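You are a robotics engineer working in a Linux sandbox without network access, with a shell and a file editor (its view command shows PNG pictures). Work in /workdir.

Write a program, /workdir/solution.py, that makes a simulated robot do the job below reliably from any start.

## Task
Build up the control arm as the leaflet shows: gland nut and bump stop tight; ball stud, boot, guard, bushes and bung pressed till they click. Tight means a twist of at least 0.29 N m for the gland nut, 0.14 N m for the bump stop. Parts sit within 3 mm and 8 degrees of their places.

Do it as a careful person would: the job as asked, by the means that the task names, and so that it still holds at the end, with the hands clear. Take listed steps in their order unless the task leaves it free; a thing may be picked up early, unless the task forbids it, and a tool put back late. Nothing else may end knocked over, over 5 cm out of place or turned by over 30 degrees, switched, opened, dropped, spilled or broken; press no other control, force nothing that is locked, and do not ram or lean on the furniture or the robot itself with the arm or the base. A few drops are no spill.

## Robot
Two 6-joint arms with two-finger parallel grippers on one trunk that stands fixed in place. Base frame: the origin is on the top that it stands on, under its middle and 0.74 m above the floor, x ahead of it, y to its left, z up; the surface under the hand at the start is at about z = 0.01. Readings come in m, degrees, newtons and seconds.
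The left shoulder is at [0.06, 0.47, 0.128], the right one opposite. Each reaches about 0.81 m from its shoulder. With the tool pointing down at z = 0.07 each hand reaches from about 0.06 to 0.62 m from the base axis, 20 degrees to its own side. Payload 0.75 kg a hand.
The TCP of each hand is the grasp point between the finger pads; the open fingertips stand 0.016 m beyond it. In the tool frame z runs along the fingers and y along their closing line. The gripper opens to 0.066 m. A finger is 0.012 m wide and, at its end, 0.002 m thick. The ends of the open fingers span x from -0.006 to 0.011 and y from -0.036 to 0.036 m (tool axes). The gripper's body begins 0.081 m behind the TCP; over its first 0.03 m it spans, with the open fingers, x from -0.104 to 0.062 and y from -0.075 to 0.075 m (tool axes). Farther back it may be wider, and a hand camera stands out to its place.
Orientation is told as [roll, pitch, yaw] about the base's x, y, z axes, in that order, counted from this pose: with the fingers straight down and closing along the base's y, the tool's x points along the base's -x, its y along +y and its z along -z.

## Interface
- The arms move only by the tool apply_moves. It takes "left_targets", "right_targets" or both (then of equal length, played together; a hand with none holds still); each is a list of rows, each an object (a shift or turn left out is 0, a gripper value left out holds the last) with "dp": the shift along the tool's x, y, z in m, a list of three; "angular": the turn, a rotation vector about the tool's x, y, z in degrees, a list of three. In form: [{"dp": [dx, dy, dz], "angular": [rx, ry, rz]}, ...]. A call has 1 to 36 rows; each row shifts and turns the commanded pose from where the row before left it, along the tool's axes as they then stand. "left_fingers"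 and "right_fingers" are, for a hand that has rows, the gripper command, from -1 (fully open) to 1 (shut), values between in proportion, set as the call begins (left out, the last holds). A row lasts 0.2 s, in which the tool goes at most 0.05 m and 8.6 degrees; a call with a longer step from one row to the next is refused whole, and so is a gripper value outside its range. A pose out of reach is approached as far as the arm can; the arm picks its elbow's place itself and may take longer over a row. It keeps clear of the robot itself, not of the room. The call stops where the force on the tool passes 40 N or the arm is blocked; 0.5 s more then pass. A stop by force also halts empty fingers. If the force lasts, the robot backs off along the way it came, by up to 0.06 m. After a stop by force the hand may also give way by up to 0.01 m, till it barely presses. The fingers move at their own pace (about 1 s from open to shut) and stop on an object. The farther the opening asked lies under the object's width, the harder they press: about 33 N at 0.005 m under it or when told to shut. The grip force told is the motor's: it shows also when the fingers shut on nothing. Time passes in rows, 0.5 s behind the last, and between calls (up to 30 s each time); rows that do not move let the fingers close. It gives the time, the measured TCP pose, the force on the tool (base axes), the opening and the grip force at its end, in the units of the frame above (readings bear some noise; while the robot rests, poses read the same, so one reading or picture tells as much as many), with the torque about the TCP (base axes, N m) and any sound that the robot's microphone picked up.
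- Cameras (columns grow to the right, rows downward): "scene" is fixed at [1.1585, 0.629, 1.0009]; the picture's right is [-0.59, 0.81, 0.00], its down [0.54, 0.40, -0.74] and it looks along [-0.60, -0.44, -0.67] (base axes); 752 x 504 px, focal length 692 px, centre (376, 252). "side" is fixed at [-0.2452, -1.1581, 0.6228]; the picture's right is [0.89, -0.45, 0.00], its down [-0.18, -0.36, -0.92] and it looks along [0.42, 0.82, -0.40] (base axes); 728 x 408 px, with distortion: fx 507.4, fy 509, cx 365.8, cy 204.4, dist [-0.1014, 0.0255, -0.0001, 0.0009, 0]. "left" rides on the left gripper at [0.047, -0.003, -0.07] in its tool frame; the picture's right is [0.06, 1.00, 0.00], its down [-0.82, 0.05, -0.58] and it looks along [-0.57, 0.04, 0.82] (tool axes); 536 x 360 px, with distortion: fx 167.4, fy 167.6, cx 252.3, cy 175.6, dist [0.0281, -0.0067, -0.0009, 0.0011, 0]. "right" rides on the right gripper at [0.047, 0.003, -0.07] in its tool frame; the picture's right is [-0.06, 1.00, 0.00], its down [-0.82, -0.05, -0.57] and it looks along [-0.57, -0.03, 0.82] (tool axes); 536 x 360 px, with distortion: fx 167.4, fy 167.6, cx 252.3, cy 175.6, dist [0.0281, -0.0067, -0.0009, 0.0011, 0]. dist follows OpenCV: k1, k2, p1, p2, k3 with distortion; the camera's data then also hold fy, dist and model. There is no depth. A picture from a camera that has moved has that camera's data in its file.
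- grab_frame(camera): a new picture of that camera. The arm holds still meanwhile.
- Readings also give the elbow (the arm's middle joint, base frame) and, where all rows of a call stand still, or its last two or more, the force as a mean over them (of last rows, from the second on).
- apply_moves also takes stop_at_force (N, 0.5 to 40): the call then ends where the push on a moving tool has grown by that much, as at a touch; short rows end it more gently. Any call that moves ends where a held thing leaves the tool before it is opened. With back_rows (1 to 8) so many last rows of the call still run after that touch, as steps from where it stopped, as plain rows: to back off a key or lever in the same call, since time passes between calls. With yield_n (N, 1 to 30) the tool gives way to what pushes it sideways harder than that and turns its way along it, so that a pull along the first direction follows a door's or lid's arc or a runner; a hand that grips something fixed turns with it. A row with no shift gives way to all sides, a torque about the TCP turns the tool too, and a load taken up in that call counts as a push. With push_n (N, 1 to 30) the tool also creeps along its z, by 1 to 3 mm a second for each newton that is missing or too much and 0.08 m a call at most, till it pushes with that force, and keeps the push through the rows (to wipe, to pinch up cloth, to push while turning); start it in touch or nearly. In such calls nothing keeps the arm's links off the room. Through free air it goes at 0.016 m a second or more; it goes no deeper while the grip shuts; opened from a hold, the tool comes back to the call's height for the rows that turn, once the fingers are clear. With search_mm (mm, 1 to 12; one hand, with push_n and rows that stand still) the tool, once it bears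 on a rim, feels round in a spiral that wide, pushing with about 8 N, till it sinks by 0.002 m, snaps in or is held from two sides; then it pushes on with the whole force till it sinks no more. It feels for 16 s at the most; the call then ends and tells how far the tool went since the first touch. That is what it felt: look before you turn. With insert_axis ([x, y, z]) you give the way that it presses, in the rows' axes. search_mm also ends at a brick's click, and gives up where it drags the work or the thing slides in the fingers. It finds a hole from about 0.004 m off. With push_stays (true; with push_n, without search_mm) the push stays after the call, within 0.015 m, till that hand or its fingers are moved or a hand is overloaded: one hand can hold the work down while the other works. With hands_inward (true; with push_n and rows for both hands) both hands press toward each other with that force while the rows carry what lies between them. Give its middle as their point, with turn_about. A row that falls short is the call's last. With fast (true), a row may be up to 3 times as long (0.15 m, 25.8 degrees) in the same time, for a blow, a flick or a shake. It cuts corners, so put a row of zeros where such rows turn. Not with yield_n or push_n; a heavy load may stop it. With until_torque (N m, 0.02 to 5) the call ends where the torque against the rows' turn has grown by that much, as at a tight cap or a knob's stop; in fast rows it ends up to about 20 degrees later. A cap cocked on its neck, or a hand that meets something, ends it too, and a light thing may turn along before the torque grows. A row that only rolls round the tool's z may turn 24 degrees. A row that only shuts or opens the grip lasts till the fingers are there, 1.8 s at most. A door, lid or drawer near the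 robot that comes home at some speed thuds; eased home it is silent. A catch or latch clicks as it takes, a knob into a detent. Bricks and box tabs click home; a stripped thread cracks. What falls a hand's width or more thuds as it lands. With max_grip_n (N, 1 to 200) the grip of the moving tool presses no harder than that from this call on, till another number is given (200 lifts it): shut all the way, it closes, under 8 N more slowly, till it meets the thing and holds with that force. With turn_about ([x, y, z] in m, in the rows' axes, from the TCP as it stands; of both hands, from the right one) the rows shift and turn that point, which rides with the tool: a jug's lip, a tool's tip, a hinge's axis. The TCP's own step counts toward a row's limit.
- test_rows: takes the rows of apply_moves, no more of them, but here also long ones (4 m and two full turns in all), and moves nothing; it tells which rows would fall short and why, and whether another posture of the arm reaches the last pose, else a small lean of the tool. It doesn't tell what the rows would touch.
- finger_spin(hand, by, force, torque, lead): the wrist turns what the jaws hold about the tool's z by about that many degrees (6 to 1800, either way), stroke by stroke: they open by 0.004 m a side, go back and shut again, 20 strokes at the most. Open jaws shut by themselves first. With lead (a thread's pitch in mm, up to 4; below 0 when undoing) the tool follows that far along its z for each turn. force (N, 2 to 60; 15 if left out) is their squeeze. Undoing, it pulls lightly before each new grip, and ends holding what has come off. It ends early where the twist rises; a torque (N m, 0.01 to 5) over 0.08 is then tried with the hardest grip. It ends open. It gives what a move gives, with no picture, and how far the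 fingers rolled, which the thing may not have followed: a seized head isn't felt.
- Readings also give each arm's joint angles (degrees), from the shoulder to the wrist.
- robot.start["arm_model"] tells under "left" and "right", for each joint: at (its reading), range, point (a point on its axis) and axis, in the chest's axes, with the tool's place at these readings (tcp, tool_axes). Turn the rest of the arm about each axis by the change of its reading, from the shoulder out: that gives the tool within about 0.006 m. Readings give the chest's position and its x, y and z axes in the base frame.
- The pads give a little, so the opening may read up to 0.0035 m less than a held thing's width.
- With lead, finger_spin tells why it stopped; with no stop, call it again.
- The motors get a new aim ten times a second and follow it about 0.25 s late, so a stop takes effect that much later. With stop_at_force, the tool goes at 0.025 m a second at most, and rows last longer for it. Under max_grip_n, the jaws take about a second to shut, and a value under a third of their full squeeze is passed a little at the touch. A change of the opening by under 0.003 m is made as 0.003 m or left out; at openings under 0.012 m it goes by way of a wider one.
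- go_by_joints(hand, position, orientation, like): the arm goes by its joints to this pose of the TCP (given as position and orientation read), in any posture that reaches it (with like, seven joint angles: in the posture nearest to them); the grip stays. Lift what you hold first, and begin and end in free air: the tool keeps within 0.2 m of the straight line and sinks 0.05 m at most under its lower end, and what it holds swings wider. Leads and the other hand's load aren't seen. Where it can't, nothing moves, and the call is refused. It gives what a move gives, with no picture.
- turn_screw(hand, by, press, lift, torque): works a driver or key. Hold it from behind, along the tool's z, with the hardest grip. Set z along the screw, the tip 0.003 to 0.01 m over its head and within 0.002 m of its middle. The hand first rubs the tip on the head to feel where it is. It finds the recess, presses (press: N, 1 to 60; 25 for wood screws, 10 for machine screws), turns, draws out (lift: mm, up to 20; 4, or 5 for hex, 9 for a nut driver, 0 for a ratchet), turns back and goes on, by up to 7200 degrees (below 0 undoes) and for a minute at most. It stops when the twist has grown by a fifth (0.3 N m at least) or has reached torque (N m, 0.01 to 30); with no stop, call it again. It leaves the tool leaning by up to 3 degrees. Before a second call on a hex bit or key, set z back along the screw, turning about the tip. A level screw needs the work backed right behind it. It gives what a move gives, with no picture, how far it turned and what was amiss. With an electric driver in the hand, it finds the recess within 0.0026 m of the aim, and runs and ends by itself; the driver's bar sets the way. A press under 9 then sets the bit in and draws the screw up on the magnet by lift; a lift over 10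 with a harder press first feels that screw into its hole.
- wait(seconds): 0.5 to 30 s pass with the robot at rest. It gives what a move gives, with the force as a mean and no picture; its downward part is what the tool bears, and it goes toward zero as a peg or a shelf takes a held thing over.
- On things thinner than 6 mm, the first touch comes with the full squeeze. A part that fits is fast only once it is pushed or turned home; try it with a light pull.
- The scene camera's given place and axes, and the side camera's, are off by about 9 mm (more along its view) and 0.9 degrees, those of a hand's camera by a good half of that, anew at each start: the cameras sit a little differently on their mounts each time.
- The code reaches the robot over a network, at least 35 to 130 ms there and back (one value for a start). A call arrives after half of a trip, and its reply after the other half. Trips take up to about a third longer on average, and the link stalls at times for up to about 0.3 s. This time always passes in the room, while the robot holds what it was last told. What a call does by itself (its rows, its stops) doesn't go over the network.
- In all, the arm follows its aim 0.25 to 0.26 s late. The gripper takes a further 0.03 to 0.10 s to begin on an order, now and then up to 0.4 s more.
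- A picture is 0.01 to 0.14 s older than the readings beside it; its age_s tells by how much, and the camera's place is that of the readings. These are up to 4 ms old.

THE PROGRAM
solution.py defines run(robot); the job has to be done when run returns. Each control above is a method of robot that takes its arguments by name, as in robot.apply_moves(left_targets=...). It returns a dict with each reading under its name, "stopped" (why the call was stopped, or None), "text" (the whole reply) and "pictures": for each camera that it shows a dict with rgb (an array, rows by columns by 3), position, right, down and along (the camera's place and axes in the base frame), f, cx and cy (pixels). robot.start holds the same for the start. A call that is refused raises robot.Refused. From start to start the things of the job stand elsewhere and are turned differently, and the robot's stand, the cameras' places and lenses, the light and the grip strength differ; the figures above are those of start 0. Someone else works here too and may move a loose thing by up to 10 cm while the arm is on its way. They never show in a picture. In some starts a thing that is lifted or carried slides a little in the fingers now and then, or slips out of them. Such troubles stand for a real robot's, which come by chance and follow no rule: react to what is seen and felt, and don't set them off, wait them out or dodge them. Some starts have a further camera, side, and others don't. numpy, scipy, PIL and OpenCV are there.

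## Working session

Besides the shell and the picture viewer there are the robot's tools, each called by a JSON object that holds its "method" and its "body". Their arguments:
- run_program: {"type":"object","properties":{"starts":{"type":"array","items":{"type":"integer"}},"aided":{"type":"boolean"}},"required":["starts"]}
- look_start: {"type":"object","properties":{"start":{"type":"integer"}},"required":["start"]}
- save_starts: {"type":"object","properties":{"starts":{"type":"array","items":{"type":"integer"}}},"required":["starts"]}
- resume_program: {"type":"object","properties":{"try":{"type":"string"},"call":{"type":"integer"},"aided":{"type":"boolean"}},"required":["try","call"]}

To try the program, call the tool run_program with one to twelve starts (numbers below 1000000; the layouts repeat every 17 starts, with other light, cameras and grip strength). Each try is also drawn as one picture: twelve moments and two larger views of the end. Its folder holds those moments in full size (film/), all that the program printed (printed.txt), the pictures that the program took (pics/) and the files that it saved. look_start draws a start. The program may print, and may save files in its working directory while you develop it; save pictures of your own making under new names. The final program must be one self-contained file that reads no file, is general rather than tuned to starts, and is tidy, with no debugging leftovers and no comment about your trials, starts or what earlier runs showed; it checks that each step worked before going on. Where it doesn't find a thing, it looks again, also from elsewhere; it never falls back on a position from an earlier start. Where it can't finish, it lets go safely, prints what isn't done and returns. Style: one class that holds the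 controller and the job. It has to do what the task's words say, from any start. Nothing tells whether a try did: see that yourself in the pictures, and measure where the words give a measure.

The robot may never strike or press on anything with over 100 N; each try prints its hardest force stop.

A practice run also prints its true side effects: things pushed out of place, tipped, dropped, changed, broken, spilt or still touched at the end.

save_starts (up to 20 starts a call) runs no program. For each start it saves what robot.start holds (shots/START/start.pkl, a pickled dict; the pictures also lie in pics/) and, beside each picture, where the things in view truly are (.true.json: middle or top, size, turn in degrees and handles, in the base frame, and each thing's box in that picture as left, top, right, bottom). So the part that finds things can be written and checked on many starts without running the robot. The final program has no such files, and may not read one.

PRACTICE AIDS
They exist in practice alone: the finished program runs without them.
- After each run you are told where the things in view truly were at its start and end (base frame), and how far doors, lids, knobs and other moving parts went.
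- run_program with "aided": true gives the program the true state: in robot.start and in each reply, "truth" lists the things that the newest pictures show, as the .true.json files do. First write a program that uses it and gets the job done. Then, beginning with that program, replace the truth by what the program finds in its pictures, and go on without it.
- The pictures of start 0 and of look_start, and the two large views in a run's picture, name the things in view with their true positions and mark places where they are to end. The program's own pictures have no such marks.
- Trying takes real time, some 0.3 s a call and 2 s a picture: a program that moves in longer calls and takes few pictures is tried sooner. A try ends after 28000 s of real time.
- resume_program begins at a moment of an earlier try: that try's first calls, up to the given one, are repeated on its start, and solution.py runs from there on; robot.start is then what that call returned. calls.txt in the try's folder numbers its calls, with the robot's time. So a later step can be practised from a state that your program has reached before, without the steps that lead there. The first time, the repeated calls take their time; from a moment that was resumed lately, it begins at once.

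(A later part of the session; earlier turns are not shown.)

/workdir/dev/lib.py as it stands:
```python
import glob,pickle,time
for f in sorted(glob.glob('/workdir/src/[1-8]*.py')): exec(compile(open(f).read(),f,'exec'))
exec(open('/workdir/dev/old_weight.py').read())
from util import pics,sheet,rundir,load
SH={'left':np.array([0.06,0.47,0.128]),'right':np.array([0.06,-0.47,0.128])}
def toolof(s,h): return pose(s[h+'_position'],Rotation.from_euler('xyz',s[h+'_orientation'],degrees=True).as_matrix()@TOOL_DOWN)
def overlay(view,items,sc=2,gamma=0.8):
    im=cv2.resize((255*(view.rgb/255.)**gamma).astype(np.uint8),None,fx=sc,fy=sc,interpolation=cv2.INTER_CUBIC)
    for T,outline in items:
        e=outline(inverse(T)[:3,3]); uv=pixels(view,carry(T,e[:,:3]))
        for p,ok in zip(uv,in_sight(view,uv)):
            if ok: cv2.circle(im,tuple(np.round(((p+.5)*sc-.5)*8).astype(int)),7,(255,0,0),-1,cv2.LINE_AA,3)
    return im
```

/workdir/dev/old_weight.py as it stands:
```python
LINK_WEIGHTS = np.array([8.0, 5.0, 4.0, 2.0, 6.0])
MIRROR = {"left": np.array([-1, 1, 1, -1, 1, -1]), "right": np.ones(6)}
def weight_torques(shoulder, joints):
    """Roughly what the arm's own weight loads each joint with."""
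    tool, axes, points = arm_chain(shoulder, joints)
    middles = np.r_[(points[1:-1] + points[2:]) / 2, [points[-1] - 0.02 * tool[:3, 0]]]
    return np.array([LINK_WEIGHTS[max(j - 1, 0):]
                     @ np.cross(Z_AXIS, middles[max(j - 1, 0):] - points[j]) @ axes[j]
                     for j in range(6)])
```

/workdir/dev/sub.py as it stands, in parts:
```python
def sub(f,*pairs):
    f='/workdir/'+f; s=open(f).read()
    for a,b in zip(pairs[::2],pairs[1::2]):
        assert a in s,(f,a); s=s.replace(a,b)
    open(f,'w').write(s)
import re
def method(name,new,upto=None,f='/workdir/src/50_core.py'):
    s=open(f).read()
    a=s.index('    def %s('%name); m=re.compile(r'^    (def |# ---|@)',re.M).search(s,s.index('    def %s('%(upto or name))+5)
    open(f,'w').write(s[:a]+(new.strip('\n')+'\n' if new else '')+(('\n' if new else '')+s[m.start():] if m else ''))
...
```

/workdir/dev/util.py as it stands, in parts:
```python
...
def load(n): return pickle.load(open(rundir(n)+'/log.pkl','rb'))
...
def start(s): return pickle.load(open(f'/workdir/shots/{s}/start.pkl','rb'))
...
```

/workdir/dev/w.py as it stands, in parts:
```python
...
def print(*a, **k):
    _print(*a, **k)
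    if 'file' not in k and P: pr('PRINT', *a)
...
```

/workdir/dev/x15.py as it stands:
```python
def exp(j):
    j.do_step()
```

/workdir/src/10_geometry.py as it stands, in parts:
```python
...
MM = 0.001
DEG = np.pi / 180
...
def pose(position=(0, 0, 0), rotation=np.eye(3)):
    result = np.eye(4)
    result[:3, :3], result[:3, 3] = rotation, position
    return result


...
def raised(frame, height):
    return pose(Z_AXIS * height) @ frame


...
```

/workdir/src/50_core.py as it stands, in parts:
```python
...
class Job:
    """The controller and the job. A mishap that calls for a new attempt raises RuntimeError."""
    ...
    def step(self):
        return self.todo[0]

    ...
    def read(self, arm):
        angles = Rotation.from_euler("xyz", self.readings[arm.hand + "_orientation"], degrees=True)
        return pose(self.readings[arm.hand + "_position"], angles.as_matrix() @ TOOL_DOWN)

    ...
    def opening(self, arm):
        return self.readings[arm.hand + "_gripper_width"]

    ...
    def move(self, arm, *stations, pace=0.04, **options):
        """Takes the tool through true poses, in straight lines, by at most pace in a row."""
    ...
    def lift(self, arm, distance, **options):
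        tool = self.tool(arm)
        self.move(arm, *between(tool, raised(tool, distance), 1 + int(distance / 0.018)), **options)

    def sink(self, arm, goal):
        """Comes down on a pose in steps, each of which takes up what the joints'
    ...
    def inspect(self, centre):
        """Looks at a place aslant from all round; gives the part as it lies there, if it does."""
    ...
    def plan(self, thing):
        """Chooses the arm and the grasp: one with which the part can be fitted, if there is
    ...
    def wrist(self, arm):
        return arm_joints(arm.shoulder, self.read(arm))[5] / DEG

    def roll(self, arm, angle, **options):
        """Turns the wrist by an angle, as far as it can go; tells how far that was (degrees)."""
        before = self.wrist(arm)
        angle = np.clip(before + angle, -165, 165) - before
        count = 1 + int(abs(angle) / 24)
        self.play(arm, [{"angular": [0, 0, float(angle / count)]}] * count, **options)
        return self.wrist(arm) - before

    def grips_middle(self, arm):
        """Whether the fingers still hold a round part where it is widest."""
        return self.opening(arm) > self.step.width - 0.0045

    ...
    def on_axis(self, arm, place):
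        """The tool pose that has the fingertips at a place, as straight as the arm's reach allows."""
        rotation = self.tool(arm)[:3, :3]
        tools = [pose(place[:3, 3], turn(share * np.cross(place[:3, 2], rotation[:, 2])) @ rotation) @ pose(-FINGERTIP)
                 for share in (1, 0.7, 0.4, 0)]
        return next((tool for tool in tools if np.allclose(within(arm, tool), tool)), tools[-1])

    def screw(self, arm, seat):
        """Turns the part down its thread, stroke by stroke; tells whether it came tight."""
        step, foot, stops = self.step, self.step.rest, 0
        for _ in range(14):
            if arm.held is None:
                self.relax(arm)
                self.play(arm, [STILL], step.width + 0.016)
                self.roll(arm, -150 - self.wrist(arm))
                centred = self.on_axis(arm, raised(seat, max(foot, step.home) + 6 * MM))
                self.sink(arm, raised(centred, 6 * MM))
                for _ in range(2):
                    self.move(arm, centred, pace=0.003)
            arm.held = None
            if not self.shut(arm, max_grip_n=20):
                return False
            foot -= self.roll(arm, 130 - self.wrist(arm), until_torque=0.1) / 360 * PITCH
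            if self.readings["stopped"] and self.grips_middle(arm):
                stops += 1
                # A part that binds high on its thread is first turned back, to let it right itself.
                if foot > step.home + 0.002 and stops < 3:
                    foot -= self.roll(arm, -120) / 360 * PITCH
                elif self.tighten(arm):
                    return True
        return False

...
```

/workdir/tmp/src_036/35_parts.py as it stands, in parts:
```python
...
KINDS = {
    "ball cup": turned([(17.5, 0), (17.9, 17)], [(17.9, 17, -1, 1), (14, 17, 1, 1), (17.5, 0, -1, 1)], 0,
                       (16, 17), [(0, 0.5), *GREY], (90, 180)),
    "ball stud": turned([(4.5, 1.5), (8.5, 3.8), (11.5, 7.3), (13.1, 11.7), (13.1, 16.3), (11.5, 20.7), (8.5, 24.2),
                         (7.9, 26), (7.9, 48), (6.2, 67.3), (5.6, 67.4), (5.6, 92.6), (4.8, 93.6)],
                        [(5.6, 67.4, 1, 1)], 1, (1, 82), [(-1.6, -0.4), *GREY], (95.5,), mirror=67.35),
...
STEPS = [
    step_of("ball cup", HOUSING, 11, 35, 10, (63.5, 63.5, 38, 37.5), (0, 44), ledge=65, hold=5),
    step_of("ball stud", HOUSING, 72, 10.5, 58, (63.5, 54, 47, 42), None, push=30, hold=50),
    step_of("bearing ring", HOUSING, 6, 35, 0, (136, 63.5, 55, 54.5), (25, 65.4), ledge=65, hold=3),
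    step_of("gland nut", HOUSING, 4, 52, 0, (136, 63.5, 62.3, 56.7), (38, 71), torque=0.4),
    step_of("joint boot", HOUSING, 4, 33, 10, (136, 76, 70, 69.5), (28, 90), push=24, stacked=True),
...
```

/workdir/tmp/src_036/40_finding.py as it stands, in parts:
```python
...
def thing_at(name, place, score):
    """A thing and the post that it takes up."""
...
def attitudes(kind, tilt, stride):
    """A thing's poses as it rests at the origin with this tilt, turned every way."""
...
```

```bash
cd /workdir/dev; W=125 ./lg 42 46 205 300 'screw/(shut|roll|tighten)' | grep -v "w6[56]"; cat > t_insp.py <<'E'
from lib import *
from util import start
j=Job(SimpleNamespace(start=start(6))); st=pickle.load(open('/workdir/runs/039_start40/state_233.pkl','rb')); fx=j.fixed; vars(j).update(st); j.fixed=fx+st['fixed'][-1:]
j.todo=STEPS[4:]; j.things=[t for t in j.things if t.name!='joint boot']
Job.make_room=lambda j,a:None
def visit(j,arm,tools): print(arm.hand,[(t[:3,3].round(2).tolist(),round(np.arccos(min(1,-t[2,2]))/DEG)) for t in tools]); raise StopIteration
Job.visit=visit
for c in [(-.077,.005),(-.05,.08),(-.08,-.2),(.06,.01),(.64,.25),(.7,.47),(.17,.4),(-.05,.33)]:
    t=time.time()
    try: print(c,end=' '); print(j.inspect(np.array([*c,0])))
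    except StopIteration: pass
    t1=time.time(); ps=[j.plan(thing_at('joint boot',pose((*c,0))@attitudes(KINDS['joint boot'],tilt,360)[0],1)) for tilt in (0,180)]
    print('   ',[(p.arm.hand,round(p.cost,1)) for p in ps],round(t1-t,1),round(time.time()-t1,1))
E
python3 t_insp.py
```

```text
[210 323s] . l screw/shut tip [0.4 0.1 65.6 -0.2 0.3] w51.8 F [0.9, -2.3, 1.9] Tz -0.04 q6 5.1 
[211 325s] . l screw/roll tip [-3. 0.8 64.9 -1.3 1.1] w51.8 F [0.6, -0.2, 3.1] Tz -0.03 q6 99.9 {'stopped': 'row 6 (left hand
[212 327s] . l screw/roll tip [-0.5 1.4 65.5 -0.8 0.5] w51.8 F [3.7, -2.7, -1.3] Tz 0.02 q6 -19.7 
[217 333s] . l screw/shut tip [-0.4 0.4 67.6 0. 0.1] w51.2 F [2.9, -4.4, -0.3] Tz -0.02 q6 -149.4 
[218 334s] . l screw/shut tip [-0.3 0.4 67.7 0. 0.1] w51.2 F [2.3, -3.2, 0.5] Tz -0.02 q6 -149.4 
[219 338s] . l screw/roll tip [0.5 1.8 67.4 0.1 -0.1] w51.2 F [0.6, -4.0, -0.3] Tz 0.05 q6 129.4 
[224 346s] . l screw/shut tip [-0.5 -2.2 72.5 0.3 -0.5] w50.2 F [-0.7, 1.8, 1.4] Tz 0.01 q6 -149.6 
[225 346s] . l screw/shut tip [-0.5 -2.3 72.5 0.3 -0.5] w50.2 F [-1.8, 1.5, -1.0] Tz -0.04 q6 -149.6 
[226 351s] . l screw/roll tip [-1.4 1.4 73. 0. -0.4] w30.4 F [0.1, -0.2, 1.9] Tz 0.0 q6 67.6 {'stopped': 'row 10 (left hand):
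[231 358s] . l screw/shut tip [-0.9 0.9 63.9 -0.4 0.3] w51.5 F [-2.1, 2.6, 3.3] Tz -0.04 q6 -149.4 
[232 359s] . l screw/shut tip [-0.9 0.9 63.9 -0.4 0.3] w51.5 F [-1.3, 1.5, 3.6] Tz -0.01 q6 -149.4 
[233 364s] . l screw/roll tip [0.8 1.7 62.8 -0.2 0.1] w51.2 F [0.0, 0.2, 0.4] Tz 0.03 q6 129.4 
[238 371s] . l screw/shut tip [-0.9 0.1 62.8 -0.2 0.2] w52.1 F [0.1, 0.3, -0.3] Tz -0.06 q6 -149.3 
[239 372s] . l screw/shut tip [-0.9 0.1 62.8 -0.2 0.2] w52.1 F [0.1, 0.0, -0.9] Tz -0.02 q6 -149.3 
[240 376s] . l screw/roll tip [0.8 1.8 62.1 -0.3 0.2] w52.1 F [0.1, -0.8, -0.5] Tz 0.04 q6 129.3 
[245 383s] . l screw/shut tip [-0.7 -1.7 63.5 -0.2 -0.1] w51.5 F [1.2, -2.6, 0.2] Tz -0.02 q6 -149.2 
[246 384s] . l screw/shut tip [-0.7 -1.8 63.5 -0.2 -0.2] w51.5 F [1.2, -2.3, -0.1] Tz -0.05 q6 -149.2 
[247 386s] . l screw/roll tip [-3.5 3.5 63. -0.4 0.3] w51.2 F [1.8, -1.6, 2.2] Tz -0.16 q6 -19.3 {'stopped': 'row 7 (left han
[248 387s] . l screw/tighten tip [-3.5 3.5 63. -0.3 0.3] w51.2 F [0.1, 1.3, -0.3] Tz -0.13 q6 -19.4 
[249 388s] . l screw/tighten/roll tip [-3.5 3.5 63. -0.3 0.3] w51.2 F [-1.2, 0.9, 0.4] Tz 0.2 q6 -19.4 
[250 389s] . l screw/tighten/roll tip [-3.5 3.5 63. -0.4 0.4] w51.2 F [1.6, -2.6, 1.4] Tz 0.31 q6 -18.1 
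[251 390s] . l screw/tighten/roll tip [-3.4 3.6 62.9 -0.4 0.4] w51.2 F [-1.8, -0.4, -0.6] Tz 0.38 q6 -15.9 
[252 390s] . l screw/tighten/roll tip [-3.3 3.7 62.9 -0.4 0.4] w51.2 F [-1.4, 0.2, -0.4] Tz 0.47 q6 -13.9 
[253 391s] . l screw/tighten/roll tip [-3.3 3.8 62.9 -0.4 0.4] w51.2 F [1.1, -2.9, 0.2] Tz 0.59 q6 -12.0 
(-0.077, 0.005) left [([0.04, 0.07, 0.17], 25), ([-0.11, 0.14, 0.17], 25)]
    [('right', np.float64(1006.7)), ('right', np.float64(1028.5))] 0.4 0.7
(-0.05, 0.08) left [([0.07, 0.01, 0.17], 25), ([0.04, 0.13, 0.13], 0), ([-0.05, 0.16, 0.1], 0)]
    [('left', np.float64(25.8)), ('left', np.float64(62.2))] 0.4 0.9
(-0.08, -0.2) right [([-0.13, -0.18, 0.07], 0), ([-0.1, -0.25, 0.07], 0), ([-0.03, -0.22, 0.07], 0), ([-0.06, -0.15, 0.07], 0)]
    [('right', np.float64(2.3)), ('right', np.float64(55.5))] 0.4 0.8
(0.06, 0.01) left [([0.14, -0.01, 0.1], 0), ([0.13, 0.05, 0.1], 0), ([0.03, 0.11, 0.13], 0)]
    [('left', np.float64(28.0)), ('right', np.float64(79.5))] 0.4 1.2
(0.64, 0.25) left [([0.6, 0.29, 0.07], 0), ([0.56, 0.24, 0.1], 0)]
    [('left', np.float64(22.5)), ('left', np.float64(58.9))] 0.4 0.4
(0.7, 0.47) left [([0.62, 0.49, 0.1], 0), ([0.62, 0.45, 0.1], 0)]
    [('left', np.float64(22.3)), ('left', np.float64(58.8))] 0.4 0.4
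(0.17, 0.4) left [([0.25, 0.42, 0.1], 0), ([0.21, 0.53, 0.17], 0), ([0.07, 0.31, 0.17], 0), ([0.19, 0.32, 0.1], 0)]
    [('left', np.float64(23.0)), ('left', np.float64(55.8))] 0.4 0.7
(-0.05, 0.33) left [([-0.04, 0.27, 0.07], 0), ([0.0, 0.31, 0.07], 0), ([-0.08, 0.38, 0.07], 0), ([-0.11, 0.32, 0.07], 0)]
    [('left', np.float64(1.2)), ('left', np.float64(55.1))] 0.4 0.7
```

```bash
cd /workdir/dev; W=125 ./lg 42 46 213 245 'screw tip|q6 -1'; cat > t_cent.py <<'E'
from lib import *
import re
rows=[]
for f in sorted(glob.glob('/workdir/runs/0[34]*/out.txt')):
    L=open(f).read().split('\n'); step=None
    for i,l in enumerate(L):
        if 'CHECKPOINT' in l: step=l.split('STEP ')[1].strip()
        if 'screw/shut' in l and 'finish/screw tip' in L[i-1] and 'finish/screw tip' in L[i-2]:
            rows.append([[float(x) for x in re.search(r'tip \[([^\]]*)',L[i+k])[1].split()[:3]] for k in (-3,-2,-1,0)])
r=np.array(rows); print(len(r)); d=np.diff(r,axis=1)
for k in range(3): print(k,np.percentile(np.abs(d[:,k,2]),[50,90,99]),np.percentile(np.hypot(*d[:,k,:2].T),[50,90,99]))
E
python3 t_cent.py
```

```text
[213 328s] . l screw tip [-4.6 0.8 65.4 -1.2 0.8] w65.7 F [0.0, 0.0, 0.3] Tz 0.01 q6 -20.2 
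[214 330s] . l screw/roll tip [-3.3 -2.2 65.3 -1.2 1.] w65.7 F [-0.2, -0.1, -0.1] Tz 0.05 q6 -149.6 
[215 331s] . l screw tip [-3.1 -1.3 60.2 -0.9 0.8] w65.7 F [3.6, -4.4, 0.4] Tz 0.0 q6 -149.9 
[216 332s] . l screw tip [0.2 1.1 66.5 0. 0.4] w65.7 F [2.4, -3.4, -1.0] Tz 0.01 q6 -149.4 
[217 333s] . l screw/shut tip [-0.4 0.4 67.6 0. 0.1] w51.2 F [2.9, -4.4, -0.3] Tz -0.02 q6 -149.4 
[218 334s] . l screw/shut tip [-0.3 0.4 67.7 0. 0.1] w51.2 F [2.3, -3.2, 0.5] Tz -0.02 q6 -149.4 
[220 340s] . l screw tip [1.2 3.8 67.6 0. 0.2] w66.0 F [-0.1, -0.5, -2.4] Tz 0.0 q6 130.0 
[221 343s] . l screw/roll tip [1. 1.9 69.1 0.2 -0.] w66.0 F [0.6, 0.1, -2.0] Tz 0.01 q6 -149.4 
[222 343s] . l screw tip [1.1 1.9 69.3 0.3 -0.] w66.0 F [-0.2, 1.3, -1.0] Tz 0.01 q6 -149.8 
[223 344s] . l screw tip [1.4 0.7 70.6 0.3 -0.3] w66.0 F [-1.5, 2.5, -0.4] Tz -0.01 q6 -149.8 
[224 346s] . l screw/shut tip [-0.5 -2.2 72.5 0.3 -0.5] w50.2 F [-0.7, 1.8, 1.4] Tz 0.01 q6 -149.6 
[225 346s] . l screw/shut tip [-0.5 -2.3 72.5 0.3 -0.5] w50.2 F [-1.8, 1.5, -1.0] Tz -0.04 q6 -149.6 
[227 352s] . l screw tip [-0.8 0.8 73.2 0.1 -0.6] w66.0 F [-0.7, 1.0, -1.2] Tz 0.0 q6 67.6 
[228 355s] . l screw/roll tip [-1.9 -2.3 73.3 0.1 -0.4] w66.0 F [-0.5, 0.1, -0.2] Tz 0.04 q6 -149.9 
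[229 356s] . l screw tip [0.4 -2.7 72.2 0.3 -0.7] w66.0 F [0.3, 0.6, 1.3] Tz 0.01 q6 -150.1 
[230 357s] . l screw tip [-0.3 -0.3 66.4 -0. -0.2] w66.0 F [-0.2, -0.1, 2.0] Tz 0.01 q6 -149.4 
[231 358s] . l screw/shut tip [-0.9 0.9 63.9 -0.4 0.3] w51.5 F [-2.1, 2.6, 3.3] Tz -0.04 q6 -149.4 
[232 359s] . l screw/shut tip [-0.9 0.9 63.9 -0.4 0.3] w51.5 F [-1.3, 1.5, 3.6] Tz -0.01 q6 -149.4 
[234 365s] . l screw tip [1. 1.9 62.7 -0.2 0.1] w66.0 F [0.5, -1.4, 0.8] Tz -0.04 q6 130.0 
[235 368s] . l screw/roll tip [-0.6 1.4 62.5 -0.3 0.5] w66.0 F [-0.9, 1.3, 0.8] Tz 0.03 q6 -149.5 
[236 369s] . l screw tip [-0.5 1.5 62.5 -0.2 0.4] w66.0 F [-0.7, 0.1, -0.2] Tz 0.0 q6 -150.1 
[237 370s] . l screw tip [-0.6 0.9 62.6 -0.3 0.3] w66.0 F [-1.0, 2.3, -0.4] Tz 0.03 q6 -149.5 
[238 371s] . l screw/shut tip [-0.9 0.1 62.8 -0.2 0.2] w52.1 F [0.1, 0.3, -0.3] Tz -0.06 q6 -149.3 
[239 372s] . l screw/shut tip [-0.9 0.1 62.8 -0.2 0.2] w52.1 F [0.1, 0.0, -0.9] Tz -0.02 q6 -149.3 
[241 377s] . l screw tip [1.4 1.8 62. -0.1 0.2] w66.0 F [1.5, -1.2, 0.0] Tz 0.01 q6 129.5 
[242 380s] . l screw/roll tip [-0. -0.2 63.1 -0.1 0.2] w66.0 F [0.5, -0.8, 0.0] Tz -0.03 q6 -149.2 
[243 381s] . l screw tip [0.4 -0.3 63.1 -0.1 0.1] w66.0 F [-0.6, -0.6, -0.4] Tz 0.06 q6 -149.3 
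[244 382s] . l screw tip [0.7 -0.3 63.5 -0.1 0.1] w66.0 F [-0.2, 0.0, -0.9] Tz -0.04 q6 -149.3 
[245 383s] . l screw/shut tip [-0.7 -1.7 63.5 -0.2 -0.1] w51.5 F [1.2, -2.6, 0.2] Tz -0.02 q6 -149.2 
96
0 [0.2   3.8   8.355] [ 0.9668  3.7361 15.0548]
1 [0.55  3.15  6.315] [1.373  2.9789 5.8844]
2 [0.3  1.4  2.31] [1.5066 2.664  3.9521]
```

```bash
cd /workdir/dev; cat > e5.py <<'E'
from sub import *
sub('src/50_core.py','''                self.roll(arm, -150 - self.wrist(arm))
                centred = self.on_axis(arm, raised(seat, max(foot, step.home) + 6 * MM))
                self.sink(arm, raised(centred, 6 * MM))
                for _ in range(2):
                    self.move(arm, centred, pace=0.003)
''','''                self.lift(arm, 0.01)
                self.roll(arm, -150 - self.wrist(arm))
                self.sink(arm, self.on_axis(arm, raised(seat, step.home + 5 * MM)))
''')
E
python3 e5.py; python3 build.py w.py+x15.py 039_start46 185
```

```text
(no output)
```

{"method": "resume_program", "body": {"try": "039_start46", "call": 185, "aided": true}}

```text
start 46: the program ran to its end; ended at 416 s after 99 calls; force stops 0; side effects: none; picture: runs/043_start46/film.png
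truly, at the start (base frame, m): ball cup middle [0.201, -0.103, 0.009], turned 5.0 degrees; bearing ring middle [0.527, 0.291, 0.005], turned 8.0 degrees; bush sleeve middle [0.397, -0.4, 0.024], turned -148.0 degrees; bush sleeve middle [0.203, -0.3, 0.024], turned 106.0 degrees; ball stud middle [0.496, 0.154, 0.047], turned 96.0 degrees; gland nut middle [0.294, 0.199, 0.009], turned 90.0 degrees; joint boot middle [0.656, 0.252, 0.012], turned -68.0 degrees; stud guard middle [0.593, 0.362, 0.033], turned -132.0 degrees; small arm bush middle [0.61, -0.459, 0.022], turned -91.0 degrees; large arm bush middle [0.487, -0.446, 0.022], turned 86.0 degrees; bump stop middle [0.251, -0.367, 0.02], turned 138.0 degrees; drain bung middle [0.155, -0.344, 0.01], turned 6.0 degrees; leaflet middle [0.606, -0.102, 0.133], turned -93.0 degrees
truly, at the end (base frame, m): bearing ring middle [0.335, 0.05, 0.059], turned -67.0 degrees; bush sleeve middle [0.397, -0.4, 0.024], turned -148.0 degrees; bush sleeve middle [0.203, -0.3, 0.024], turned 106.0 degrees; ball stud middle [0.335, 0.05, 0.089], turned 73.0 degrees; gland nut middle [0.335, 0.05, 0.065], turned 56.0 degrees; joint boot middle [0.656, 0.252, 0.012], turned -68.0 degrees; stud guard middle [0.593, 0.362, 0.033], turned -132.0 degrees; small arm bush middle [0.61, -0.459, 0.022], turned -91.0 degrees; large arm bush middle [0.487, -0.446, 0.022], turned 86.0 degrees; bump stop middle [0.251, -0.367, 0.02], turned 138.0 degrees; drain bung middle [0.155, -0.344, 0.01], turned 6.0 degrees; leaflet middle [0.606, -0.102, 0.133], turned -93.0 degrees
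```

```bash
cd /workdir/dev; W=112 ./lg 43 46 205 300 'screw/(shut|roll|tighten)' | grep -v "w6[56]" | uniq -f4 -w 22
```

```text
[210 323s] . l screw/shut tip [1.5 -1.7 66.5 -0. 0.1] w51.8 F [0.1, 0.3, 1.8] Tz 0.01 q6 4.5 
[211 325s] . l screw/roll tip [-1.5 -2.8 66.4 -0.1 0.5] w51.8 F [1.3, -0.6, 0.4] Tz 0.03 q6 66.8 {'stopped': 'ro
[212 327s] . l screw/roll tip [1.4 1.6 66.4 -0.2 1.] w51.8 F [-1.6, 6.1, -0.6] Tz -0.04 q6 -52.8 
[220 335s] . l screw/shut tip [-0.4 0.1 61.7 -0.2 -0.4] w51.8 F [1.8, -3.3, 0.2] Tz -0.01 q6 -149.1 
[221 336s] . l screw/shut tip [-0.5 0.1 61.8 -0.2 -0.4] w51.8 F [1.3, -2.7, -0.8] Tz 0.02 q6 -149.1 
[222 340s] . l screw/roll tip [0.9 1.8 61.6 -0.1 -0.4] w51.8 F [2.1, -3.7, -1.7] Tz 0.03 q6 129.2 
[230 350s] . l screw/shut tip [-1. 0.3 59.9 -0.3 0.4] w52.1 F [0.9, -0.2, 5.3] Tz -0.06 q6 -149.9 
[232 356s] . l screw/roll tip [0.6 1.8 58.9 -0.3 0.3] w52.1 F [-1.2, 1.5, -0.5] Tz 0.06 q6 129.7 
[238 364s] . l screw/shut tip [-1. -0.7 57.1 0. -0.2] w51.2 F [0.7, -2.9, -2.1] Tz 0.03 q6 -149.4 
[240 367s] . l screw/roll tip [1.5 1.9 56.4 0.1 -0.1] w51.2 F [2.0, -4.7, 0.0] Tz 0.01 q6 129.5 
[251 379s] . l screw/shut tip [-0.9 -1.9 62.1 0.2 -0.2] w51.5 F [-2.2, 2.3, 4.3] Tz 0.04 q6 -149.9 
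[253 385s] . l screw/roll tip [2.3 1.6 60.4 0.1 0.1] w51.2 F [0.8, 0.0, 3.6] Tz 0.01 q6 129.6 
[260 394s] . l screw/shut tip [-1. 0.6 56.9 -0.3 -0.1] w52.1 F [2.1, -2.8, -0.4] Tz 0.02 q6 -148.9 
[262 396s] . l screw/roll tip [-1.3 2.1 56.5 -0.1 0.] w51.2 F [-2.3, 3.5, -0.1] Tz -0.19 q6 -111.1 {'stopped': '
[263 397s] . l screw/tighten tip [-1.3 2.1 56.5 -0.2 0.1] w51.2 F [0.6, 0.1, 2.8] Tz -0.19 q6 -111.6 
[264 397s] . l screw/tighten/roll tip [-1.3 2.1 56.5 -0.3 0.] w51.2 F [0.8, 0.7, 1.1] Tz 0.16 q6 -111.3 
```

```bash
cd /workdir/dev; W=132 ./lg 43 46 232 238; W=132 ./lg 43 46 253 284
```

```text
[232 356s] . l screw/roll tip [0.6 1.8 58.9 -0.3 0.3] w52.1 F [-1.2, 1.5, -0.5] Tz 0.06 q6 129.7 
[233 357s] . l screw tip [0.7 1.9 58.7 -0.3 0.4] w66.0 F [0.6, 0.0, 0.1] Tz 0.01 q6 130.0 
[234 358s] . l screw/lift tip [-0.8 4.3 60.7 -0.7 1.] w66.0 F [-1.3, 2.6, -1.3] Tz 0.05 q6 129.9 
[235 361s] . l screw/roll tip [-1.9 0.5 63.9 -0.6 0.7] w66.0 F [0.6, 0.0, -0.8] Tz 0.01 q6 -149.2 
[236 361s] . l screw/sink tip [-0.4 -0.8 63.7 -0.2 0.4] w66.0 F [2.1, -3.3, 0.6] Tz -0.04 q6 -149.8 
[237 362s] . l screw/sink tip [-0.5 -0.4 57.9 -0.1 0.1] w66.0 F [3.1, -4.5, -0.8] Tz -0.04 q6 -149.5 
[238 364s] . l screw/shut tip [-1. -0.7 57.1 0. -0.2] w51.2 F [0.7, -2.9, -2.1] Tz 0.03 q6 -149.4 
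[253 385s] . l screw/roll tip [2.3 1.6 60.4 0.1 0.1] w51.2 F [0.8, 0.0, 3.6] Tz 0.01 q6 129.6 
[254 386s] . l screw/relax/exert tip [2.3 1.6 60.4 0.1 0.1] w51.2 F [-3.6, 4.2, -2.1] Tz 0.08 q6 129.7 
[255 387s] . l screw tip [2.6 1.6 60.5 0.2 0.1] w66.0 F [-1.9, 2.1, -0.8] Tz -0.01 q6 130.1 
[256 387s] . l screw/lift tip [2.3 1.8 65.1 0. 0.5] w66.0 F [-1.3, 1.8, -1.4] Tz 0.0 q6 130.0 
[257 390s] . l screw/roll tip [0.7 -0.7 67.2 0. 0.3] w66.0 F [-1.6, 1.4, -1.5] Tz -0.01 q6 -149.2 
[258 391s] . l screw/sink tip [2. -2.2 67.1 0.3 -0.1] w66.0 F [1.2, -2.1, 1.0] Tz -0.03 q6 -149.8 
[259 392s] . l screw/sink tip [-0. 0.5 56.8 0. 0.] w66.0 F [2.8, -4.8, 0.7] Tz 0.02 q6 -149.5 
[260 394s] . l screw/shut tip [-1. 0.6 56.9 -0.3 -0.1] w52.1 F [2.1, -2.8, -0.4] Tz 0.02 q6 -148.9 
[261 394s] . l screw/shut tip [-1. 0.6 56.9 -0.3 -0.1] w52.1 F [0.8, -2.1, 0.4] Tz 0.02 q6 -148.9 
[262 396s] . l screw/roll tip [-1.3 2.1 56.5 -0.1 0.] w51.2 F [-2.3, 3.5, -0.1] Tz -0.19 q6 -111.1 {'stopped': 'row 3 (left hand): t
[263 397s] . l screw/tighten tip [-1.3 2.1 56.5 -0.2 0.1] w51.2 F [0.6, 0.1, 2.8] Tz -0.19 q6 -111.6 
[264 397s] . l screw/tighten/roll tip [-1.3 2.1 56.5 -0.3 0.] w51.2 F [0.8, 0.7, 1.1] Tz 0.16 q6 -111.3 
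[265 398s] . l screw/tighten/roll tip [-1.3 2. 56.5 -0.3 -0.1] w51.2 F [-1.0, 2.3, 0.5] Tz 0.21 q6 -109.5 
[266 399s] . l screw/tighten/roll tip [-1.3 2.1 56.5 -0.3 -0.1] w51.2 F [1.0, -1.6, 0.1] Tz 0.27 q6 -107.4 
[267 400s] . l screw/tighten/roll tip [-1.3 2.1 56.5 -0.3 -0.1] w51.2 F [0.8, -2.1, -0.3] Tz 0.36 q6 -105.3 
[268 400s] . l screw/tighten/roll tip [-1.2 2.2 56.5 -0.3 -0.1] w51.2 F [0.3, -0.6, 0.0] Tz 0.39 q6 -103.1 
[269 401s] . l screw/tighten/roll tip [-1.2 2.2 56.5 -0.3 -0.1] w51.2 F [0.0, -1.6, -0.4] Tz 0.5 q6 -101.0 
[270 402s] . l screw/tighten/roll tip [-1.2 2.2 56.5 -0.3 -0.1] w51.2 F [-0.5, -0.5, 0.2] Tz 0.63 q6 -99.0 
[271 403s] . l let_go tip [-1.7 1.8 56.6 -0.2 -0.1] w66.0 F [0.2, 0.7, 1.0] 
[272 404s] . l let_go/lift tip [-2.7 3.3 81.5 -1.1 1.] w66.0 F [-0.5, -0.1, -1.5] 
[273 405s] . l probe tip [-0.4 1.6 84.5 -0.2 0.4] w38.0 F [0.4, -1.2, -0.8] 
[274 406s] . l probe tip [-0.4 1.4 84.9 -0.2 0.4] w38.0 F [-0.2, -0.3, -1.0] 
[275 406s] . l probe/sink tip [3.2 -3.8 84.9 0.7 -1.1] w38.0 F [3.0, -3.4, 0.3] 
[276 408s] . l probe/sink tip [0.2 0.3 78. 0.3 -0.3] w38.0 F [2.8, -3.1, 0.0] 
[277 409s] . l probe/sink tip [-0.5 -0.5 77.3 0. -0.5] w38.0 F [-1.8, 1.7, 0.0] 
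[278 409s] . l probe/sink tip [-0.6 0.1 73.5 -0.2 -0.1] w38.0 F [-1.8, 3.4, -1.0] 
[279 410s] . l probe/sink tip [1.2 0.1 70.3 0.2 0.2] w38.0 F [-2.9, 3.6, 3.4] 
[280 411s] . l probe/sink tip [1.6 -0.5 70.3 0.3 0.1] w39.3 F [-0.6, 3.6, 14.7] 
[281 412s] . l probe/let_go/relax/exert tip [1.9 -0.5 70.5 0.2 -0.1] w38.0 F [-0.7, 0.2, 1.1] 
[282 413s] . l probe/let_go tip [2.5 -1. 70.7 0.4 -0.2] w42.2 F [-0.3, 0.3, -0.3] 
[283 415s] . l probe/let_go/lift tip [2.7 -1.3 145.6 -0.3 0.5] w42.2 F [0.5, -0.6, -2.1] 
[284 416s] . l lift tip [2.5 -1.4 160.4 -0.1 0.4] w42.2 F [-0.9, 0.7, -2.4] 
[284 416s] cpu 2 MB 122
```

```bash
cd /workdir/dev; cat > e5.py <<'E'
from sub import *
sub('src/50_core.py','step.home + 5 * MM)))','step.home + 7 * MM)))',
'''        """Whether the fingers still hold a round part where it is widest."""
        return self.opening(arm) > self.step.width - 0.0045''','''        """Whether the fingers hold the part across its middle, and nothing wider beneath it."""
        return -0.0045 < self.opening(arm) - self.step.width < 0.0012''')
E
python3 e5.py; python3 build.py w.py; du -sh ../runs; df -h /workdir | tail -1
```

```text
7.0G	../runs
/dev/vda        252G  9.6G   72G  12% /
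```

{"method": "run_program", "body": {"starts": [34,40,46,38,44,31,47,49], "aided": true}}

```text
start 34: the program ran to its end; ended at 944 s after 686 calls; force stops 0; side effects: none; picture: runs/044_start34/film.png
truly, at the start (base frame, m): ball cup middle [0.239, 0.285, 0.009], turned 42.0 degrees; bearing ring middle [0.302, 0.24, 0.005], turned -110.0 degrees; bush sleeve middle [0.369, -0.367, 0.024], turned -130.0 degrees; bush sleeve middle [0.27, -0.398, 0.024], turned 164.0 degrees; ball stud middle [0.627, 0.263, 0.047], turned 116.0 degrees; gland nut middle [0.555, 0.162, 0.009], turned 138.0 degrees; joint boot middle [0.552, 0.426, 0.012], turned -136.0 degrees; stud guard middle [0.453, 0.298, 0.033], turned 168.0 degrees; small arm bush middle [0.123, -0.222, 0.022], turned 38.0 degrees; large arm bush middle [0.434, -0.456, 0.022], turned -137.0 degrees; bump stop middle [0.215, -0.48, 0.02], turned 30.0 degrees; drain bung middle [0.328, -0.487, 0.01], turned -18.0 degrees; leaflet middle [0.663, -0.132, 0.133], turned -95.0 degrees
truly, at the end (base frame, m): ball cup middle [0.335, 0.05, 0.046], turned 25.0 degrees; bearing ring middle [0.335, 0.05, 0.059], turned -121.0 degrees; bush sleeve middle [0.435, -0.255, 0.046], turned -116.0 degrees; bush sleeve middle [0.31, -0.185, 0.046], turned -167.0 degrees; ball stud middle [0.335, 0.05, 0.089], turned 74.0 degrees; gland nut middle [0.335, 0.05, 0.065], turned 101.0 degrees; joint boot middle [0.335, 0.05, 0.081], turned 164.0 degrees; stud guard middle [0.335, 0.05, 0.104], turned 138.0 degrees; small arm bush middle [0.31, -0.185, 0.045], turned 7.0 degrees; large arm bush middle [0.435, -0.255, 0.045], turned -104.0 degrees; bump stop middle [0.333, -0.045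, 0.074], turned 102.0 degrees; drain bung middle [0.387, -0.175, 0.063], turned 31.0 degrees
bearing ring: it is no longer there; trying again
The control arm is built up.

start 40: the program ran to its end; ended at 823 s after 588 calls; force stops 0; side effects: none; picture: runs/044_start40/film.png
truly, at the start (base frame, m): ball cup middle [0.284, 0.389, 0.009], turned -54.0 degrees; bearing ring middle [0.106, 0.239, 0.005], turned 148.0 degrees; bush sleeve middle [0.12, -0.335, 0.024], turned -77.0 degrees; bush sleeve middle [0.424, -0.419, 0.024], turned -36.0 degrees; ball stud middle [0.424, -0.033, 0.047], turned -84.0 degrees; gland nut middle [0.364, 0.307, 0.009], turned -66.0 degrees; joint boot middle [0.089, 0.034, 0.012], turned -149.0 degrees; stud guard middle [0.443, 0.125, 0.033], turned -141.0 degrees; small arm bush middle [0.436, -0.312, 0.022], turned 92.0 degrees; large arm bush middle [0.442, -0.14, 0.022], turned -140.0 degrees; bump stop middle [0.352, -0.419, 0.02], turned 140.0 degrees; drain bung middle [0.205, -0.416, 0.01], turned 139.0 degrees; leaflet middle [0.623, -0.041, 0.133], turned -92.0 degrees
truly, at the end (base frame, m): ball cup middle [0.235, 0.05, 0.046], turned -98.0 degrees; bearing ring middle [0.235, 0.05, 0.059], turned 152.0 degrees; bush sleeve middle [0.21, -0.185, 0.046], turned -79.0 degrees; bush sleeve middle [0.335, -0.255, 0.046], turned -8.0 degrees; ball stud middle [0.235, 0.05, 0.089], turned -57.0 degrees; gland nut middle [0.235, 0.05, 0.065], turned -127.0 degrees; joint boot middle [0.235, 0.05, 0.081], turned 166.0 degrees; stud guard middle [0.235, 0.05, 0.104], turned -177.0 degrees; small arm bush middle [0.21, -0.185, 0.045], turned 122.0 degrees; large arm bush middle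 [0.335, -0.255, 0.045], turned -140.0 degrees; bump stop middle [0.233, -0.045, 0.074], turned -143.0 degrees; drain bung middle [0.287, -0.175, 0.063], turned 170.0 degrees; parts bin middle [0.615, -0.63, 0.063], turned -88.0 degrees
The control arm is built up.

start 46: the program ran to its end; ended at 1148 s after 824 calls; force stops 0; side effects: none; picture: runs/044_start46/film.png
truly, at the start (base frame, m): ball cup middle [0.201, -0.103, 0.009], turned 5.0 degrees; bearing ring middle [0.527, 0.291, 0.005], turned 8.0 degrees; bush sleeve middle [0.397, -0.4, 0.024], turned -148.0 degrees; bush sleeve middle [0.203, -0.3, 0.024], turned 106.0 degrees; ball stud middle [0.496, 0.154, 0.047], turned 96.0 degrees; gland nut middle [0.294, 0.199, 0.009], turned 90.0 degrees; joint boot middle [0.656, 0.252, 0.012], turned -68.0 degrees; stud guard middle [0.593, 0.362, 0.033], turned -132.0 degrees; small arm bush middle [0.61, -0.459, 0.022], turned -91.0 degrees; large arm bush middle [0.487, -0.446, 0.022], turned 86.0 degrees; bump stop middle [0.251, -0.367, 0.02], turned 138.0 degrees; drain bung middle [0.155, -0.344, 0.01], turned 6.0 degrees; leaflet middle [0.606, -0.102, 0.133], turned -93.0 degrees
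truly, at the end (base frame, m): ball cup middle [0.335, 0.05, 0.046], turned 40.0 degrees; bearing ring middle [0.335, 0.05, 0.059], turned -67.0 degrees; bush sleeve middle [0.435, -0.255, 0.046], turned 42.0 degrees; bush sleeve middle [0.31, -0.185, 0.046], turned 103.0 degrees; ball stud middle [0.335, 0.05, 0.089], turned 86.0 degrees; gland nut middle [0.335, 0.05, 0.065], turned 99.0 degrees; joint boot middle [0.335, 0.05, 0.081], turned -107.0 degrees; stud guard middle [0.335, 0.05, 0.104], turned -161.0 degrees; small arm bush middle [0.31, -0.185, 0.045], turned -46.0 degrees; large arm bush middle [0.435, -0.255, 0.045], turned 116.0 degrees; bump stop middle [0.333, -0.045, 0.074], turned 159.0 degrees; drain bung middle [0.387, -0.175, 0.063], turned -10.0 degrees
bush sleeve: it slipped out of the fingers; trying again
bush sleeve: it didn't go home; trying again
The control arm is built up.

start 38: the program ran to its end; ended at 1176 s after 738 calls; force stops 0; side effects: none; picture: runs/044_start38/film.png
truly, at the start (base frame, m): ball cup middle [0.22, -0.101, 0.009], turned 178.0 degrees; bearing ring middle [0.362, 0.35, 0.005], turned 15.0 degrees; bush sleeve middle [0.381, -0.348, 0.024], turned 20.0 degrees; bush sleeve middle [0.466, -0.379, 0.024], turned -103.0 degrees; ball stud middle [0.517, 0.194, 0.047], turned -86.0 degrees; gland nut middle [0.457, 0.464, 0.009], turned -125.0 degrees; joint boot middle [0.372, 0.441, 0.012], turned -179.0 degrees; stud guard middle [0.579, 0.309, 0.033], turned 170.0 degrees; small arm bush middle [0.172, -0.263, 0.022], turned 96.0 degrees; large arm bush middle [0.525, -0.07, 0.022], turned -175.0 degrees; bump stop middle [0.406, -0.27, 0.02], turned 86.0 degrees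; drain bung middle [0.37, -0.535, 0.01], turned 103.0 degrees; leaflet middle [0.69, 0.029, 0.133], turned -84.0 degrees
truly, at the end (base frame, m): ball cup middle [0.335, 0.15, 0.046], turned -180.0 degrees; bearing ring middle [0.334, 0.15, 0.059], turned 23.0 degrees; bush sleeve middle [0.435, -0.155, 0.046], turned 54.0 degrees; bush sleeve middle [0.31, -0.085, 0.046], turned -60.0 degrees; ball stud middle [0.335, 0.15, 0.089], turned -114.0 degrees; gland nut middle [0.335, 0.15, 0.065], turned -180.0 degrees; joint boot middle [0.335, 0.15, 0.081], turned 136.0 degrees; stud guard middle [0.335, 0.15, 0.104], turned 123.0 degrees; small arm bush middle [0.31, -0.085, 0.045], turned 97.0 degrees; large arm bush middle [0.435, -0.155, 0.045], turned 61.0 degrees; bump stop middle [0.333, 0.055, 0.074], turned 169.0 degrees; drain bung middle [0.387, -0.075, 0.063], turned 163.0 degrees; parts bin middle [0.715, -0.53, 0.063], turned -88.0 degrees
bearing ring: it is no longer there; trying again
large arm bush: it slipped out of the fingers; trying again
The control arm is built up.

start 44: the program ran to its end; ended at 927 s after 636 calls; force stops 0; side effects: none; picture: runs/044_start44/film.png
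truly, at the start (base frame, m): ball cup middle [0.542, 0.347, 0.009], turned -115.0 degrees; bearing ring middle [0.202, 0.286, 0.005], turned -27.0 degrees; bush sleeve middle [0.17, -0.265, 0.024], turned -87.0 degrees; bush sleeve middle [0.395, -0.374, 0.024], turned 140.0 degrees; ball stud middle [0.116, 0.257, 0.047], turned 169.0 degrees; gland nut middle [0.425, 0.029, 0.009], turned 66.0 degrees; joint boot middle [0.397, 0.196, 0.012], turned -87.0 degrees; stud guard middle [0.433, 0.275, 0.033], turned 174.0 degrees; small arm bush middle [0.202, -0.373, 0.022], turned -90.0 degrees; large arm bush middle [0.126, -0.107, 0.022], turned -159.0 degrees; bump stop middle [0.39, -0.303, 0.02], turned -108.0 degrees; drain bung middle [0.443, -0.16, 0.01], turned -138.0 degrees; leaflet middle [0.594, -0.062, 0.133], turned -95.0 degrees
truly, at the end (base frame, m): ball cup middle [0.235, 0.1, 0.046], turned -157.0 degrees; bush sleeve middle [0.335, -0.205, 0.046], turned -101.0 degrees; bush sleeve middle [0.21, -0.135, 0.046], turned -159.0 degrees; ball stud middle [0.235, 0.1, 0.089], turned -174.0 degrees; gland nut middle [0.235, 0.1, 0.065], turned 10.0 degrees; joint boot middle [0.235, 0.1, 0.081], turned -74.0 degrees; stud guard middle [0.235, 0.1, 0.104], turned 139.0 degrees; small arm bush middle [0.21, -0.135, 0.045], turned -47.0 degrees; large arm bush middle [0.335, -0.205, 0.045], turned 126.0 degrees; bump stop middle [0.233, 0.005, 0.074], turned -108.0 degrees; drain bung middle [0.287, -0.125, 0.063], turned -138.0 degrees; parts bin middle [0.615, -0.58, 0.063], turned -88.0 degrees
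small arm bush: it slipped out of the fingers; trying again
The control arm is built up.

start 31: the program ran to its end; ended at 781 s after 586 calls; force stops 0; side effects: none; picture: runs/044_start31/film.png
truly, at the start (base frame, m): ball cup middle [0.497, 0.215, 0.009], turned -33.0 degrees; bearing ring middle [0.295, 0.2, 0.005], turned -16.0 degrees; bush sleeve middle [0.128, -0.311, 0.024], turned 31.0 degrees; bush sleeve middle [0.507, -0.507, 0.024], turned -168.0 degrees; ball stud middle [0.319, 0.412, 0.047], turned 48.0 degrees; gland nut middle [0.087, 0.213, 0.009], turned 10.0 degrees; joint boot middle [0.414, 0.388, 0.012], turned 12.0 degrees; stud guard middle [0.211, 0.215, 0.033], turned -133.0 degrees; small arm bush middle [0.476, -0.132, 0.022], turned -2.0 degrees; large arm bush middle [0.116, -0.071, 0.022], turned -113.0 degrees; bump stop middle [0.591, -0.367, 0.02], turned -155.0 degrees; drain bung middle [0.323, -0.381, 0.01], turned -22.0 degrees; leaflet middle [0.637, 0.02, 0.133], turned -90.0 degrees
truly, at the end (base frame, m): ball cup middle [0.285, 0.1, 0.046], turned -29.0 degrees; bearing ring middle [0.285, 0.1, 0.059], turned -75.0 degrees; bush sleeve middle [0.385, -0.205, 0.046], turned 1.0 degrees; bush sleeve middle [0.26, -0.135, 0.046], turned -106.0 degrees; ball stud middle [0.285, 0.1, 0.089], turned 4.0 degrees; gland nut middle [0.285, 0.1, 0.065], turned -27.0 degrees; joint boot middle [0.285, 0.1, 0.081], turned -33.0 degrees; stud guard middle [0.285, 0.1, 0.104], turned -103.0 degrees; small arm bush middle [0.26, -0.135, 0.045], turned 14.0 degrees; large arm bush middle [0.385, -0.205, 0.045], turned -143.0 degrees; bump stop middle [0.283, 0.005, 0.074], turned -87.0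 degrees; drain bung middle [0.337, -0.125, 0.063], turned 8.0 degrees; parts bin middle [0.665, -0.58, 0.063], turned -88.0 degrees
The control arm is built up.

start 47: the program ran to its end; ended at 894 s after 695 calls; force stops 0; side effects: none; picture: runs/044_start47/film.png
truly, at the start (base frame, m): ball cup middle [0.311, 0.279, 0.009], turned 31.0 degrees; bearing ring middle [0.447, 0.502, 0.005], turned 159.0 degrees; bush sleeve middle [0.633, -0.401, 0.024], turned -60.0 degrees; bush sleeve middle [0.195, -0.272, 0.024], turned 81.0 degrees; ball stud middle [0.182, 0.348, 0.047], turned -150.0 degrees; gland nut middle [0.558, 0.422, 0.009], turned -175.0 degrees; joint boot middle [0.568, 0.255, 0.012], turned -28.0 degrees; stud guard middle [0.428, 0.354, 0.033], turned -143.0 degrees; small arm bush middle [0.568, -0.327, 0.022], turned -170.0 degrees; large arm bush middle [0.557, -0.175, 0.022], turned -172.0 degrees; bump stop middle [0.307, -0.316, 0.02], turned 31.0 degrees; drain bung middle [0.481, -0.38, 0.01], turned -3.0 degrees; leaflet middle [0.715, 0.098, 0.133], turned -89.0 degrees
truly, at the end (base frame, m): ball cup middle [0.335, 0.15, 0.046], turned 15.0 degrees; bearing ring middle [0.336, 0.15, 0.059], turned 113.0 degrees; bush sleeve middle [0.31, -0.085, 0.046], turned 61.0 degrees; bush sleeve middle [0.435, -0.155, 0.046], turned 69.0 degrees; ball stud middle [0.335, 0.15, 0.089], turned -150.0 degrees; gland nut middle [0.335, 0.15, 0.065], turned 125.0 degrees; joint boot middle [0.335, 0.15, 0.081], turned -42.0 degrees; stud guard middle [0.335, 0.15, 0.104], turned -178.0 degrees; small arm bush middle [0.31, -0.085, 0.045], turned -125.0 degrees; large arm bush middle [0.435, -0.155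, 0.045], turned -171.0 degrees; bump stop middle [0.333, 0.055, 0.074], turned 112.0 degrees; drain bung middle [0.387, -0.075, 0.063], turned 42.0 degrees; parts bin middle [0.715, -0.53, 0.063], turned -88.0 degrees
bush sleeve: the fingers didn't get round it; trying again
The control arm is built up.

start 49: the program ran to its end; ended at 1301 s after 874 calls; force stops 0; side effects: none; picture: runs/044_start49/film.png
truly, at the start (base frame, m): ball cup middle [0.328, 0.317, 0.009], turned -1.0 degrees; bearing ring middle [0.225, 0.334, 0.005], turned -141.0 degrees; bush sleeve middle [0.378, -0.361, 0.024], turned -157.0 degrees; bush sleeve middle [0.157, -0.226, 0.024], turned 28.0 degrees; ball stud middle [0.435, 0.279, 0.047], turned 28.0 degrees; gland nut middle [0.532, 0.208, 0.009], turned -11.0 degrees; joint boot middle [0.152, 0.353, 0.012], turned 20.0 degrees; stud guard middle [0.418, 0.415, 0.033], turned 129.0 degrees; small arm bush middle [0.185, -0.316, 0.022], turned 120.0 degrees; large arm bush middle [0.538, -0.199, 0.022], turned 114.0 degrees; bump stop middle [0.512, -0.416, 0.02], turned 56.0 degrees; drain bung middle [0.31, -0.457, 0.01], turned 124.0 degrees; leaflet middle [0.702, -0.098, 0.133], turned -94.0 degrees
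truly, at the end (base frame, m): ball cup middle [0.336, 0.05, 0.046], turned -4.0 degrees; bearing ring middle [0.335, 0.05, 0.059], turned -156.0 degrees; bush sleeve middle [0.435, -0.255, 0.046], turned -141.0 degrees; bush sleeve middle [0.31, -0.185, 0.046], turned 1.0 degrees; ball stud middle [0.336, 0.05, 0.089], turned -146.0 degrees; gland nut middle [0.335, 0.05, 0.065], turned -50.0 degrees; joint boot middle [0.335, 0.05, 0.081], turned 121.0 degrees; stud guard middle [0.336, 0.05, 0.104], turned 80.0 degrees; small arm bush middle [0.31, -0.185, 0.045], turned 104.0 degrees; large arm bush middle [0.435, -0.255, 0.045], turned 114.0 degrees; bump stop middle [0.333, -0.045, 0.074], turned 73.0 degrees; drain bung middle [0.387, -0.175, 0.063], turned 170.0 degrees
ball stud: it slipped out of the fingers; trying again
bump stop: it didn't go home; trying again
The control arm is built up.
```

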